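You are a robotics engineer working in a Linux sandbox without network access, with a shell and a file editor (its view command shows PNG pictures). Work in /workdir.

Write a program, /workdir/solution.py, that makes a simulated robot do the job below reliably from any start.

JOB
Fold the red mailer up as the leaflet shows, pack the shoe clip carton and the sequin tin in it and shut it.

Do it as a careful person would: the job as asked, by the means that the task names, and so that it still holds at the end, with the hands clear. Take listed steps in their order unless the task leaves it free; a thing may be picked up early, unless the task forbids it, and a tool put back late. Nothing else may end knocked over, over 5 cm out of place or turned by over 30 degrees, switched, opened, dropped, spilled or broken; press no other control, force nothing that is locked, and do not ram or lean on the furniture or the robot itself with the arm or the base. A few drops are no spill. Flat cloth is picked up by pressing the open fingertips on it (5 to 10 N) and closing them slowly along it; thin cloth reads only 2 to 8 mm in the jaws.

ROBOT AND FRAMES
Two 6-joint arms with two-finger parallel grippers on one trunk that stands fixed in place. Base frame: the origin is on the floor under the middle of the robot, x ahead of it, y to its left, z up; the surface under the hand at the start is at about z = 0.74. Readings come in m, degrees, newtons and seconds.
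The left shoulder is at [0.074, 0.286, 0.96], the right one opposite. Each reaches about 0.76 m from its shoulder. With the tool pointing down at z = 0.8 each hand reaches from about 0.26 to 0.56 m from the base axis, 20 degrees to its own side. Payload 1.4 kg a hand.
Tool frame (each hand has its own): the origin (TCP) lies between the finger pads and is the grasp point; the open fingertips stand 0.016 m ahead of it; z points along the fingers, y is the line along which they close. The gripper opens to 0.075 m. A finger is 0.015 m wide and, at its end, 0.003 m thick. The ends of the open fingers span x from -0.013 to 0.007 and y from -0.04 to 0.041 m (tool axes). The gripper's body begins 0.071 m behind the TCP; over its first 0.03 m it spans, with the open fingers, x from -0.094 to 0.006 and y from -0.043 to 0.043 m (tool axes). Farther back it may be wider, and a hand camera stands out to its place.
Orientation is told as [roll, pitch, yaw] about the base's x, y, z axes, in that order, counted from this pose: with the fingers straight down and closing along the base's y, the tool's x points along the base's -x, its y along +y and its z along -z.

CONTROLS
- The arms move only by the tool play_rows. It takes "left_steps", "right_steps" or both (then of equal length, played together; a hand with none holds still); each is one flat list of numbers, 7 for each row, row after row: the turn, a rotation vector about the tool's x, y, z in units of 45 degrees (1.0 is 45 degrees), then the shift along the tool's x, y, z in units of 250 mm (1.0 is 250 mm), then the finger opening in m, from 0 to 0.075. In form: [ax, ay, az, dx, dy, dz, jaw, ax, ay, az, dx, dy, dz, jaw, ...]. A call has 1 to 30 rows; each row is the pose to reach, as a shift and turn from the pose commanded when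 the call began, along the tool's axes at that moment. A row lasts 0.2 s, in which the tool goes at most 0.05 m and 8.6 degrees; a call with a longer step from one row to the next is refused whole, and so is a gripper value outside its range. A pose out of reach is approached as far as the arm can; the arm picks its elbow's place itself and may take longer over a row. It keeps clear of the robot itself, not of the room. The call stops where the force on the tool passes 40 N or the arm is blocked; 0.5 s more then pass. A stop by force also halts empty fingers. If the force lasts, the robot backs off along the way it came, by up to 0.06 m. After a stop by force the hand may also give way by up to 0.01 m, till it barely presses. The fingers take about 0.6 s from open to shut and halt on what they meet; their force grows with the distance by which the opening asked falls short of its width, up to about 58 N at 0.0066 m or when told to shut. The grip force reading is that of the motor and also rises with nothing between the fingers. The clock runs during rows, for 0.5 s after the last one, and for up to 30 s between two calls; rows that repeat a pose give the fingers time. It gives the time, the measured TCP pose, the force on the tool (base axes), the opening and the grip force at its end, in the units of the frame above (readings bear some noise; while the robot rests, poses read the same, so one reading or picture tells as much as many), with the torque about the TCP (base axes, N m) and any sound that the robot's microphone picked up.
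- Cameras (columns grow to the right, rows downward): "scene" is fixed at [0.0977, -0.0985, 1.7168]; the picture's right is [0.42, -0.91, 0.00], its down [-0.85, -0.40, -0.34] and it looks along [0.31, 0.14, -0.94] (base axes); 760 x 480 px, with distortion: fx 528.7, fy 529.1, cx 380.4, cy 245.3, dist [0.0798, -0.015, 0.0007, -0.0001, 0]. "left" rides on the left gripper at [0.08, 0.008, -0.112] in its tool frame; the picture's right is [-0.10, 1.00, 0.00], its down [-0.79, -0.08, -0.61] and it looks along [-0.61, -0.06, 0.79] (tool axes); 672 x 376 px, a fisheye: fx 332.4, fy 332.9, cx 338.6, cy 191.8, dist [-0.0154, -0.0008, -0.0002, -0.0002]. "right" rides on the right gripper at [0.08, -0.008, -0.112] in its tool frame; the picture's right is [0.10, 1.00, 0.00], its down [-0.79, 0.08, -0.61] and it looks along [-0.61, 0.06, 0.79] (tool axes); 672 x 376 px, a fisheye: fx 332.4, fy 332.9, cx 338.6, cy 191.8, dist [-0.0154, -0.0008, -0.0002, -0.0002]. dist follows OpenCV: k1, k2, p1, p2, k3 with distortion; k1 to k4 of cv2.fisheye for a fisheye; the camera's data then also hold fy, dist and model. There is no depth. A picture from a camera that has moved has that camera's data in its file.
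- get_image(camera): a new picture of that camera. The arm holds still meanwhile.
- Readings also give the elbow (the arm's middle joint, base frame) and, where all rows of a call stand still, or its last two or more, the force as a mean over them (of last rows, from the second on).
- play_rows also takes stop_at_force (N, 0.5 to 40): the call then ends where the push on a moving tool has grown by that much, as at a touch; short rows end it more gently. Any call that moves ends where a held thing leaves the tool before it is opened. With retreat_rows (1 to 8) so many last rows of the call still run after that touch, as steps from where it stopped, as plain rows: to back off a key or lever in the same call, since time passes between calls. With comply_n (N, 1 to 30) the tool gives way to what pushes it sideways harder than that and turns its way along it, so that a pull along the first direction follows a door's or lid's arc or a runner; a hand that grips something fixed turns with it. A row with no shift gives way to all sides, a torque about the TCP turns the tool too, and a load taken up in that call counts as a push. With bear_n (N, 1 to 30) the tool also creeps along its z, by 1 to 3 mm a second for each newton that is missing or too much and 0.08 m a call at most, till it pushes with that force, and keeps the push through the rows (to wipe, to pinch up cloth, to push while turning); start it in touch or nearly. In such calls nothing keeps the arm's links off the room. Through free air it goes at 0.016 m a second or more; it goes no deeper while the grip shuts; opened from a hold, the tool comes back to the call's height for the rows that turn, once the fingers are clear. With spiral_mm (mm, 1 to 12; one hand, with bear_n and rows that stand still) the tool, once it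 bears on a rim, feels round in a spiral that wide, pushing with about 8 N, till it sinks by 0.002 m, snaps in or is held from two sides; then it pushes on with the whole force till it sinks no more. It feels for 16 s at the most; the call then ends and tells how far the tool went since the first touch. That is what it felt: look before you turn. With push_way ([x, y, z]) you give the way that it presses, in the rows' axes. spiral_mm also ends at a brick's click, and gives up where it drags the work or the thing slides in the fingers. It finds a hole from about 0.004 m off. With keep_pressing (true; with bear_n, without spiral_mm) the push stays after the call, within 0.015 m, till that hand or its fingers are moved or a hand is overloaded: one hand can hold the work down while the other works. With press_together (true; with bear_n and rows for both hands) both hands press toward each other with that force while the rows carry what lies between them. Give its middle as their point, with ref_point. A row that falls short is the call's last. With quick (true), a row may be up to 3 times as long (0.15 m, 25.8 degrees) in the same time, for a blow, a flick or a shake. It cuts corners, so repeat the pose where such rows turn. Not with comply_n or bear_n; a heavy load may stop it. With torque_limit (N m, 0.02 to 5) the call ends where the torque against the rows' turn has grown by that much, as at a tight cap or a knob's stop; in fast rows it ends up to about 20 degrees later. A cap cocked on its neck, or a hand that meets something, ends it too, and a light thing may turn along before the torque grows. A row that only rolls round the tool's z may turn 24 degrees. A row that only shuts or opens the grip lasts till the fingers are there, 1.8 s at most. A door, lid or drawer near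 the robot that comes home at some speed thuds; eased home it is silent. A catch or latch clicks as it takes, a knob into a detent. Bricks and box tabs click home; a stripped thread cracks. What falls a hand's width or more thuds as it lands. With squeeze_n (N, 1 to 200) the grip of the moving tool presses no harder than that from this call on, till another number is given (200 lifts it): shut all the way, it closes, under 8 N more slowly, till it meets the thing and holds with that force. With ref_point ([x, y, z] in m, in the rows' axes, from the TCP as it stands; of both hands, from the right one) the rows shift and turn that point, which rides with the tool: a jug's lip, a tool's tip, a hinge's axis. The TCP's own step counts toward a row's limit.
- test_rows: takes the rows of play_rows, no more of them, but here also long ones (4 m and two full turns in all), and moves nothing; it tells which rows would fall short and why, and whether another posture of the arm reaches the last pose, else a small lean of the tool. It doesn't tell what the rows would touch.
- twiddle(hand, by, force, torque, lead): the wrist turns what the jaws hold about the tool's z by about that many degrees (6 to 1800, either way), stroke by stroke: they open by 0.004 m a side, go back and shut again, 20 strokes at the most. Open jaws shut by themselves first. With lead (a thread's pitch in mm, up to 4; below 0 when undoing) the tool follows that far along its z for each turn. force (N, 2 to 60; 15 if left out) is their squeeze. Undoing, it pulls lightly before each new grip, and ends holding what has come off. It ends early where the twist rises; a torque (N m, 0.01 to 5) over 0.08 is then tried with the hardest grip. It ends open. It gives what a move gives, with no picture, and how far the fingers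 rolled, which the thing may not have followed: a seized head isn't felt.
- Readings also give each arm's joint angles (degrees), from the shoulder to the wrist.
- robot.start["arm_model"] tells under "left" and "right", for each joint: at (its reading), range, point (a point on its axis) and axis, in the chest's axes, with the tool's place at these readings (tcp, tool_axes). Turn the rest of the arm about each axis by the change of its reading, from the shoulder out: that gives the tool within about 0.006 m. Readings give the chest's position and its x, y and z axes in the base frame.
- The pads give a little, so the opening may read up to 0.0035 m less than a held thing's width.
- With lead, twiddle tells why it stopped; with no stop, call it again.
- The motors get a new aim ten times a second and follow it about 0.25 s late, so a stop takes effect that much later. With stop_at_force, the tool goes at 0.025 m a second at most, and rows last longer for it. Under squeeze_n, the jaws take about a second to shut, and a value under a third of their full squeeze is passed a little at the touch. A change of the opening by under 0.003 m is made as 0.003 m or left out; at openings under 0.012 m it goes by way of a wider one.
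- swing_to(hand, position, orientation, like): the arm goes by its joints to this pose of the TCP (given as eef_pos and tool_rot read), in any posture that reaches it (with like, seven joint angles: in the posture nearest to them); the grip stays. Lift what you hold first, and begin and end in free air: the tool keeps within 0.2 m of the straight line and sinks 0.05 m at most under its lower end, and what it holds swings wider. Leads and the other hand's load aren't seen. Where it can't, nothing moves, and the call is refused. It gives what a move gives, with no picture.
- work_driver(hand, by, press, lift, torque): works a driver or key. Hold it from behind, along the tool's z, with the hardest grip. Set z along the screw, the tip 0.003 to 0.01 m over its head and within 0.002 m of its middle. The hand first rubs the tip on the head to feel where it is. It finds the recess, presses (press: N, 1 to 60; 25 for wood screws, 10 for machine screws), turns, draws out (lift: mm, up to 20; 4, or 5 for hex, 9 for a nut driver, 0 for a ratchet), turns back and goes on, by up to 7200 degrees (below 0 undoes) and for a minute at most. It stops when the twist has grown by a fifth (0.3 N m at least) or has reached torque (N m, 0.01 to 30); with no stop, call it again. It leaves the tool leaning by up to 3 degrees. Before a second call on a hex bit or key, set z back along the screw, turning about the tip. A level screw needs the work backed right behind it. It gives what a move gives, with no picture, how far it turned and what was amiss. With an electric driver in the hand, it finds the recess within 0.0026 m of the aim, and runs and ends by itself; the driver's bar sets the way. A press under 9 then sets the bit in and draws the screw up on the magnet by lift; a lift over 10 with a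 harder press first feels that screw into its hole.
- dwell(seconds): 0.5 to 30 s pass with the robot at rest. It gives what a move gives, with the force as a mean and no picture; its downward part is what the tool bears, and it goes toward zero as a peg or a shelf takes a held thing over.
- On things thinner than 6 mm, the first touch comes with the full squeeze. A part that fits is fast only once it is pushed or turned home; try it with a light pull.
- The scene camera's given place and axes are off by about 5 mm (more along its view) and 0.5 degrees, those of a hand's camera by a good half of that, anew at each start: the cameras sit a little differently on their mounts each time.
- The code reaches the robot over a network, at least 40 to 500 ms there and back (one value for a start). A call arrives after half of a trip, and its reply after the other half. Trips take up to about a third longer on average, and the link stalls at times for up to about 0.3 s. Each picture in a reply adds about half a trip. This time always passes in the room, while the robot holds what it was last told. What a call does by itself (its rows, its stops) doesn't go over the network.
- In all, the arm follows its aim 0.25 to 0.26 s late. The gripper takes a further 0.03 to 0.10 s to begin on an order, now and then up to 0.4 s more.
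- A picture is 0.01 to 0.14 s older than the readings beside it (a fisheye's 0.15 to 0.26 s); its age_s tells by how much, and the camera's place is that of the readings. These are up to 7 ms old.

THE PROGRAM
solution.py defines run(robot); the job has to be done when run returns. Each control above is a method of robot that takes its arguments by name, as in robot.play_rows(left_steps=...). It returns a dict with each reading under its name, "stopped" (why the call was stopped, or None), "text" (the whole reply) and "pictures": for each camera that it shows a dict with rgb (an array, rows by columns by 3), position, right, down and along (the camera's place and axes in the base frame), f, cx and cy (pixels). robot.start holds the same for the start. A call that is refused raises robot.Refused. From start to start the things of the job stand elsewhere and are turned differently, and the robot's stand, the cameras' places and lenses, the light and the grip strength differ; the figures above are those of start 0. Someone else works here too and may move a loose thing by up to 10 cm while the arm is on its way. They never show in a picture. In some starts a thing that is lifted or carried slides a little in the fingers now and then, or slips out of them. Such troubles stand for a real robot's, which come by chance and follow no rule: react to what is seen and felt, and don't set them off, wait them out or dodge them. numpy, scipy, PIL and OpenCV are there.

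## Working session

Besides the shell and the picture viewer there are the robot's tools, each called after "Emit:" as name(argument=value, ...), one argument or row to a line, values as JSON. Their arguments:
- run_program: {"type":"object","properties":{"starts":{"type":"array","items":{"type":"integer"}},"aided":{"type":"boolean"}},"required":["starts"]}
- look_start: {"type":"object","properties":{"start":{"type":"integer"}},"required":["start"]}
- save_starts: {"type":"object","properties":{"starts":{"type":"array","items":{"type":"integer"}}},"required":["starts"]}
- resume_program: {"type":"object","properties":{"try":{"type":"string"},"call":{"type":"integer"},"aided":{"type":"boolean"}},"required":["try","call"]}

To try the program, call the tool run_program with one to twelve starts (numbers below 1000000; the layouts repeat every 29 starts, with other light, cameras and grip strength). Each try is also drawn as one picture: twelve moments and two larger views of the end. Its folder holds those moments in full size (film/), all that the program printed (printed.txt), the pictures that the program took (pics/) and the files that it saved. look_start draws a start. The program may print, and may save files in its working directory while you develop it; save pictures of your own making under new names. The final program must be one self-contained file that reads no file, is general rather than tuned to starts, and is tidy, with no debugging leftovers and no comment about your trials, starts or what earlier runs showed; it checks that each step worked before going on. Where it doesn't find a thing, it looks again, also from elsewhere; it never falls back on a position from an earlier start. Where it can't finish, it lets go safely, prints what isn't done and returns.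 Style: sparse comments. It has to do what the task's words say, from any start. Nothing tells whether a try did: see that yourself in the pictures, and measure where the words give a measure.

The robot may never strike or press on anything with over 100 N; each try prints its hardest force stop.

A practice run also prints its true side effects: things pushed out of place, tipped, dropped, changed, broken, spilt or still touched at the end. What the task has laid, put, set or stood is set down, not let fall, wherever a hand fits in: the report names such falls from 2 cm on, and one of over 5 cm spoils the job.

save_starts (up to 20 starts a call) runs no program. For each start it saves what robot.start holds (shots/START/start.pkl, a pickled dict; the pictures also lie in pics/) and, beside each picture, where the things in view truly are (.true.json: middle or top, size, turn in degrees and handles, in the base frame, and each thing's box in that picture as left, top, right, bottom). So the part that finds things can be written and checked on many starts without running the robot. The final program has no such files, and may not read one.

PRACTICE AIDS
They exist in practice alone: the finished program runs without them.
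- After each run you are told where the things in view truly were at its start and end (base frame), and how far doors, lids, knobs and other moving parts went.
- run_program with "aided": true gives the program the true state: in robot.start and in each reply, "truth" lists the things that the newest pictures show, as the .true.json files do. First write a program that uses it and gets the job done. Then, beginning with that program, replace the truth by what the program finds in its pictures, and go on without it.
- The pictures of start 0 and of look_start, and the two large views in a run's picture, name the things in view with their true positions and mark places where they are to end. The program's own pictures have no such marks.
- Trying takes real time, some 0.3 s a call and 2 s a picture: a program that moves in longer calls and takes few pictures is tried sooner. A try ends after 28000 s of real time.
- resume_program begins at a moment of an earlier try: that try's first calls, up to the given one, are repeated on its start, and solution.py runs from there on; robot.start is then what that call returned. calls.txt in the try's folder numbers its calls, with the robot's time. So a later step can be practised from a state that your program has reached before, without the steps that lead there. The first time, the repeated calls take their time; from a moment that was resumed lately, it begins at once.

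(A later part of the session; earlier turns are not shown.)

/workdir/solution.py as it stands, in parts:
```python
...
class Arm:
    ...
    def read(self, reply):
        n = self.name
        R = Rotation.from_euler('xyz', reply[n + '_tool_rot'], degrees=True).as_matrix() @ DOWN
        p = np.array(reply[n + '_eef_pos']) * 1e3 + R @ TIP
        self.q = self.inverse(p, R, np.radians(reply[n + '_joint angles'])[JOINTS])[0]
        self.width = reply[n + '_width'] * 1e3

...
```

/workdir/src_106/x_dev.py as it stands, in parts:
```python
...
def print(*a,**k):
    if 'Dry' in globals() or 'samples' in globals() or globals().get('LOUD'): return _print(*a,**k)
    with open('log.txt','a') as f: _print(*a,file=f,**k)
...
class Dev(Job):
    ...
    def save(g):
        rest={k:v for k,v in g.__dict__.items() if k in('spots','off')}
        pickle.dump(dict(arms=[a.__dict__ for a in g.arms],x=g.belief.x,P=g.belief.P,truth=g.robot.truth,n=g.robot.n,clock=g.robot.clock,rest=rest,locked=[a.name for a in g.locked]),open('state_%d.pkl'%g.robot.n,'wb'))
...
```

View /workdir/runs/106_start204/film.png

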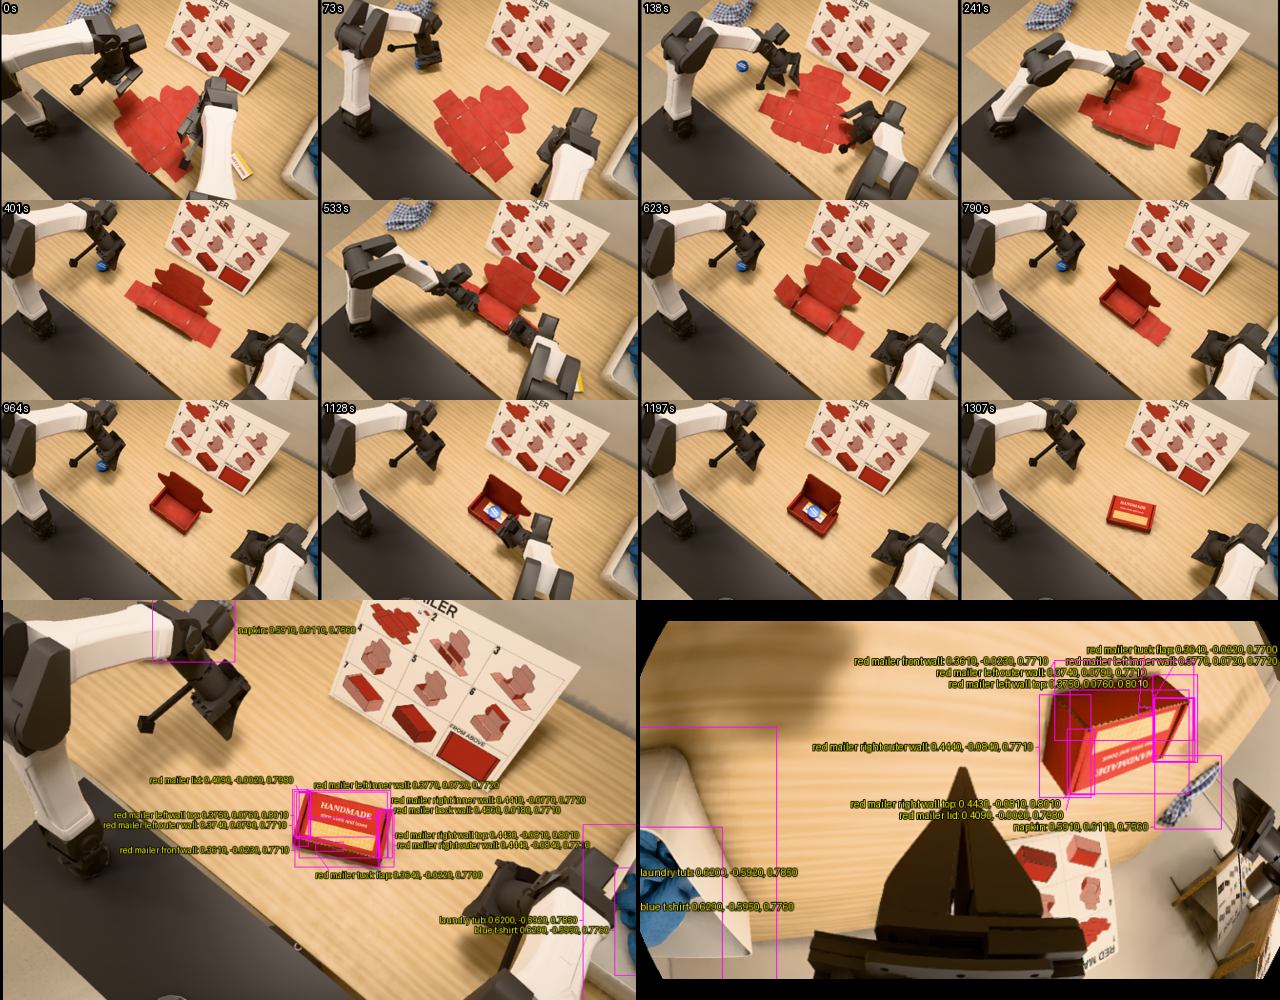

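```bash
cd /workdir; python - <<'E'
from PIL import Image, ImageDraw
import glob,os
W,H=300,220
im=Image.new('RGB',(W*6,H*6))
for i,s in enumerate(range(200,212)):
    fs=sorted(glob.glob(f'runs/106_start{s}/film/*.png'))[-3:]
    for j,f in enumerate(fs):
        a=Image.open(f).convert('RGB'); w,h=a.size
        c=a.crop((int(w*.36),int(h*.33),int(w*.36)+int(w*.36),int(h*.33)+int(w*.36*H/W))).resize((W,H))
        ImageDraw.Draw(c).text((3,3),f'{s} {os.path.basename(f)}',fill='black')
        im.paste(c,((i%2*3+j)*W,i//2*H))
im.save('w/ends106.png')
E
for s in 201 202 204 208 210; do echo == $s; cat runs/106_start$s/printed.txt | head -9 | cut -c1-200; awk '{print $4}' runs/106_start$s/calls.txt | sort | uniq -c | tr '\n' ' '; echo; awk 'NF>4' runs/106_start$s/calls.txt | head; done; ls runs/106_start204/pics | wc -l; sed -n 311,343p src/a_core.py
```

```text
== 201
Done: laying the blank out.
Done: raising the front and back walls.
Done: turning the ears in.
Backing off: a move was cut short.
Done: folding the side walls.
Done: packing the carton and the tin.
Done: bending the wings and the tuck flap.
Done: shutting the lid.
The mailer is folded, packed and shut.
     46 dwell     133 get_image     501 play_rows       9 swing_to 
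== 202
Done: laying the blank out.
Backing off: a move was cut short.
Done: raising the front and back walls.
Done: turning the ears in.
Done: folding the side walls.
Done: packing the carton and the tin.
Done: bending the wings and the tuck flap.
Done: shutting the lid.
The mailer is folded, packed and shut.
     46 dwell     154 get_image     578 play_rows       4 swing_to 
== 204
Done: laying the blank out.
Done: raising the front and back walls.
Done: turning the ears in.
Done: folding the side walls.
Backing off: a move was cut short.
Done: packing the carton and the tin.
Done: bending the wings and the tuck flap.
Done: shutting the lid.
The mailer is folded, packed and shut.
     49 dwell     143 get_image     508 play_rows       6 swing_to 
== 208
Done: laying the blank out.
Backing off: a move was cut short.
Done: raising the front and back walls.
Done: turning the ears in.
Done: folding the side walls.
Done: packing the carton and the tin.
Done: bending the wings and the tuck flap.
Done: shutting the lid.
The mailer is folded, packed and shut.
     47 dwell     156 get_image     535 play_rows       4 swing_to 
== 210
Done: laying the blank out.
Done: raising the front and back walls.
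Done: turning the ears in.
Backing off: a move was cut short.
Done: folding the side walls.
Done: packing the carton and the tin.
Done: bending the wings and the tuck flap.
Done: shutting the lid.
The mailer is folded, packed and shut.
     48 dwell     139 get_image     519 play_rows       6 swing_to 
292
        for first in range(1, len(poses[arm]), 30):
            steps = {}
            for arm in plan:
                p0, R0 = arm.forward(arm.sent)[:2]
                steps[arm.name + '_steps'] = flat = []
                for arm.sent, jaw in poses[arm][first:first + 30]:
                    p, R = arm.forward(arm.sent)[:2]
                    flat += np.r_[log(R0.T @ R) / 45, R0.T @ (p - p0 - (R - R0) @ TIP) / 250, jaw / 1e3].tolist()
            reply = self.note(self.robot.play_rows(**steps, **options))
            short = [arm for arm in self.arms if reply['stopped'] or arm.name + ' hand out of reach' in reply['text']]
            for arm in short:
                arm.sent, arm.aim, arm.adrift = arm.q.copy(), arm.pose(), True
                arm.lead, arm.load = np.zeros(6), np.zeros(6)
                if not reply['stopped']:
                    self.anchor(arm)
            if short:
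                return False
        return True

    def learn(self, arm):
        """After a move through free air: adapt the dead bands to what was left over."""
        sure = (arm.travel * arm.lead > 0.002) & (arm.lead == [[1], [-1]])
        seen = np.clip((arm.sent - arm.q) * arm.lead / arm.burden(arm.q), 0.002, 0.045)
        arm.slack = arm.slack + 0.7 * (seen - arm.slack) * sure
        arm.usual = arm.usual + 0.08 * (seen - arm.usual) * sure

    def settle(self, *arms, within=1.2):
        for _ in range(3):
            arms = [arm for arm in arms if np.linalg.norm(arm.pose()[0] - arm.aim[0]) > within]
            for arm in arms:
                self.learn(arm)
            if arms:
                self.move({arm: [To()] for arm in arms}, 4)
```

View /workdir/w/ends106.png

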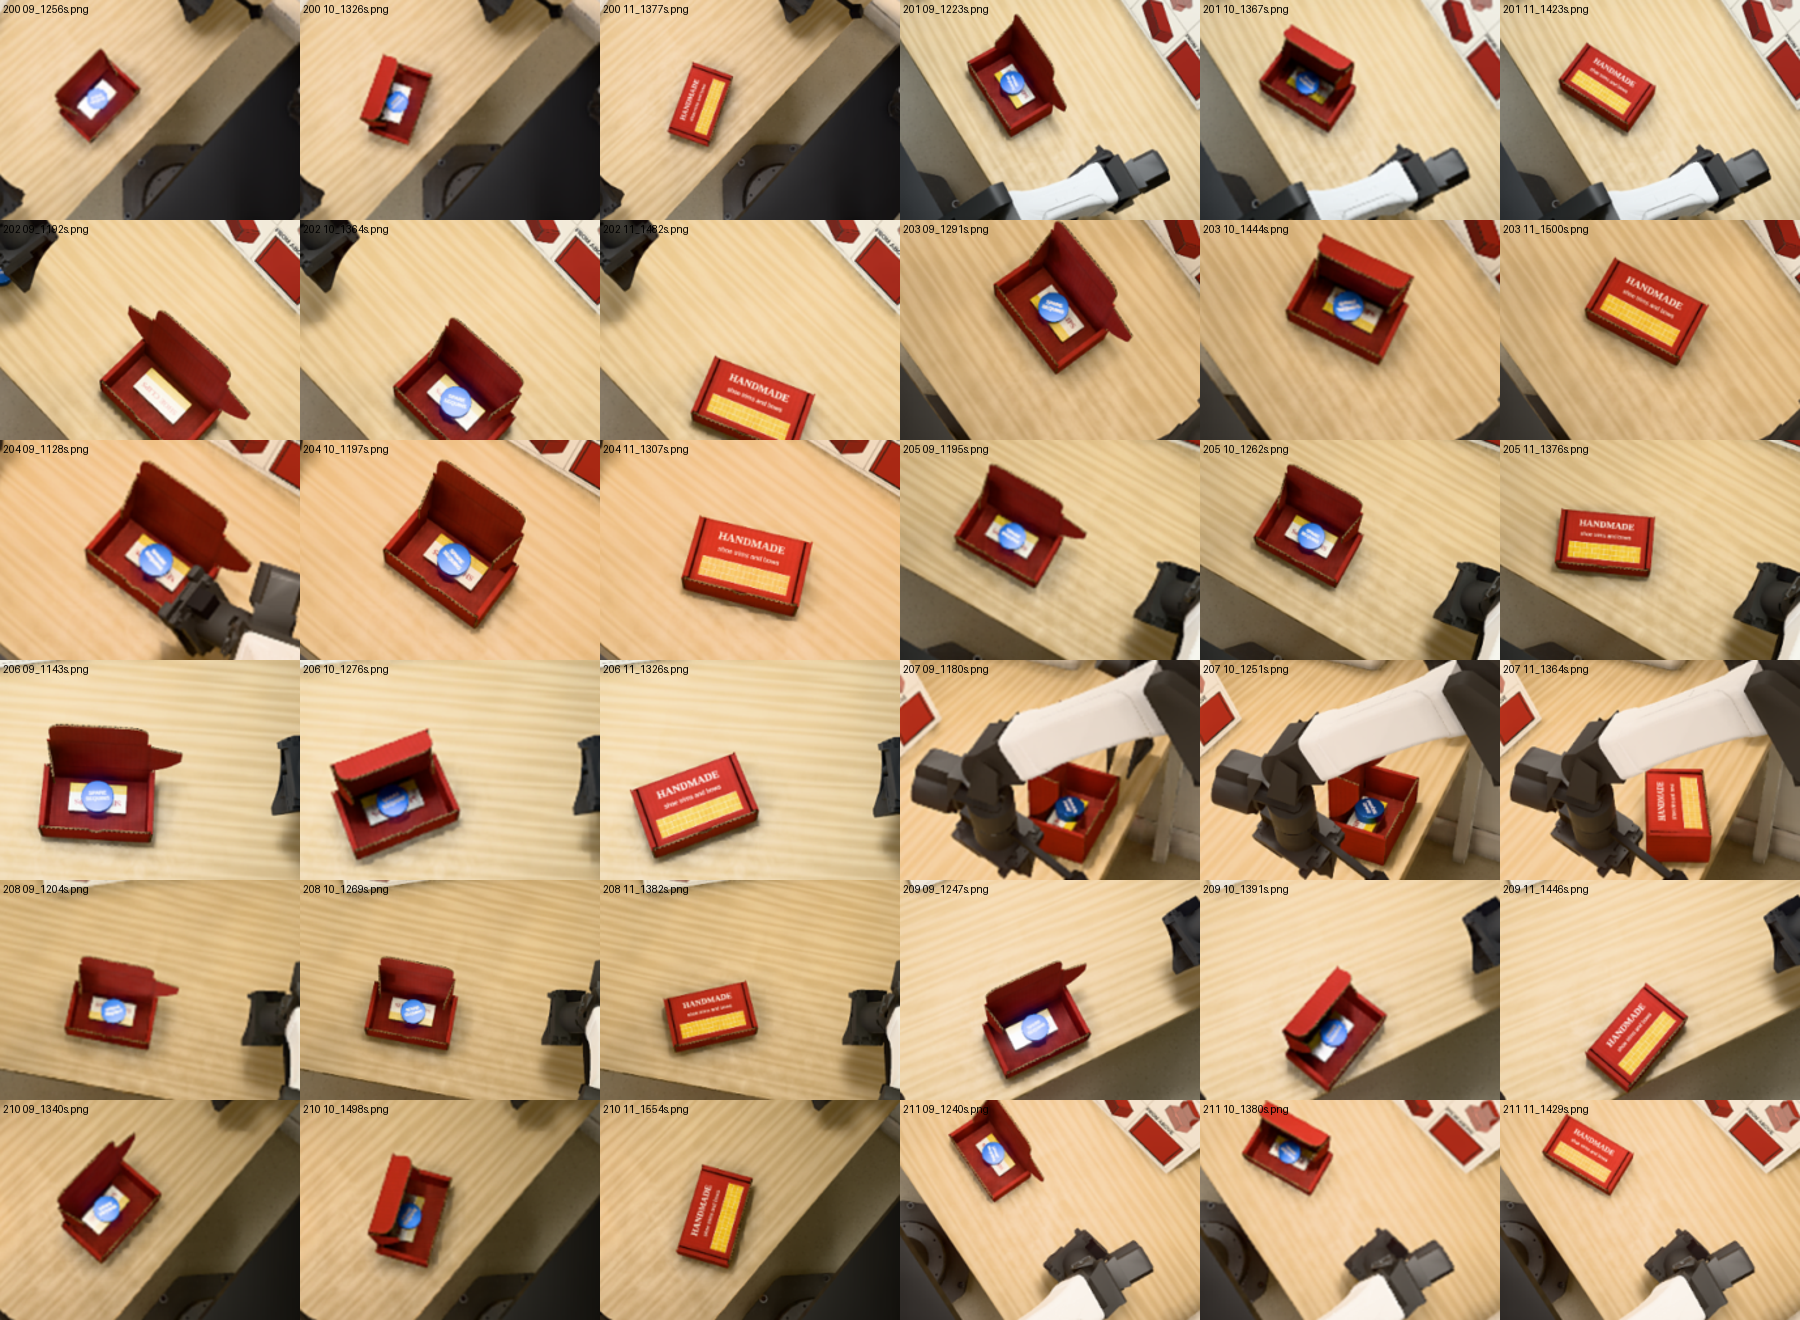

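```bash
cd /workdir; cmp solution.py runs/106_start200/solution.py && echo same; wc -l solution.py; grep -n "^import\|^from" solution.py; echo -- comments; grep -n "#" solution.py; echo -- prints; grep -n "print(\|open(\|truth\|pickle\|imwrite\|\.save\|np.load\|sleep" solution.py; echo -- unused; python - <<'E'
import ast,re
s=open('solution.py').read()
t=ast.parse(s)
names=[n.name for n in ast.walk(t) if isinstance(n,(ast.FunctionDef,ast.ClassDef))]+[x.id for n in t.body if isinstance(n,ast.Assign) for tt in n.targets for x in ast.walk(tt) if isinstance(x,ast.Name)]
print([n for n in set(names) if len(re.findall(r'\b'+n+r'\b',s))<2])
E
```

```text
same
1790 solution.py
2:from contextlib import suppress
3:from functools import partial
5:import cv2
6:import numpy as np
7:from scipy.ndimage import map_coordinates
8:from scipy.spatial.distance import cdist
9:from scipy.spatial.transform import Rotation
-- comments
11:# Millimetres, newtons and degrees throughout; only joint vectors are in radians.
543:            gold / 0.2 + 3 * np.minimum(bright, 0), 2 + bright / 0.25))  # Wood in shadow looks yellowish too.
791:# Work on the mailer is written for the left arm in the mailer's own axes (u, v, height above
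792:# the table) and mirrored for the right arm, so v always grows toward the arm's own side.
1283:            # A push near the bottom edge turns the ear and leaves its wall standing.
1425:            # A wall that has not caught needs room to spring open, or it clings to the fingers.
1606:            # A fresh crease is stiff enough to pull the back wall and the lid forward.
1618:        self.wait(12)  # Held long, the crease sets, and the wings later back the tuck flap.
-- prints
993:        print('Backing off: %s.' % failure)
1770:            print('The hands stay where they are: %s.' % failure)
1786:            print('Stopped: %s. Not done: %s.' % (failure, '; '.join(left for left, _ in stages[i:])))
1789:        print('Done: %s.' % name)
1790:    print('The mailer is folded, packed and shut.')
-- unused
[]
```

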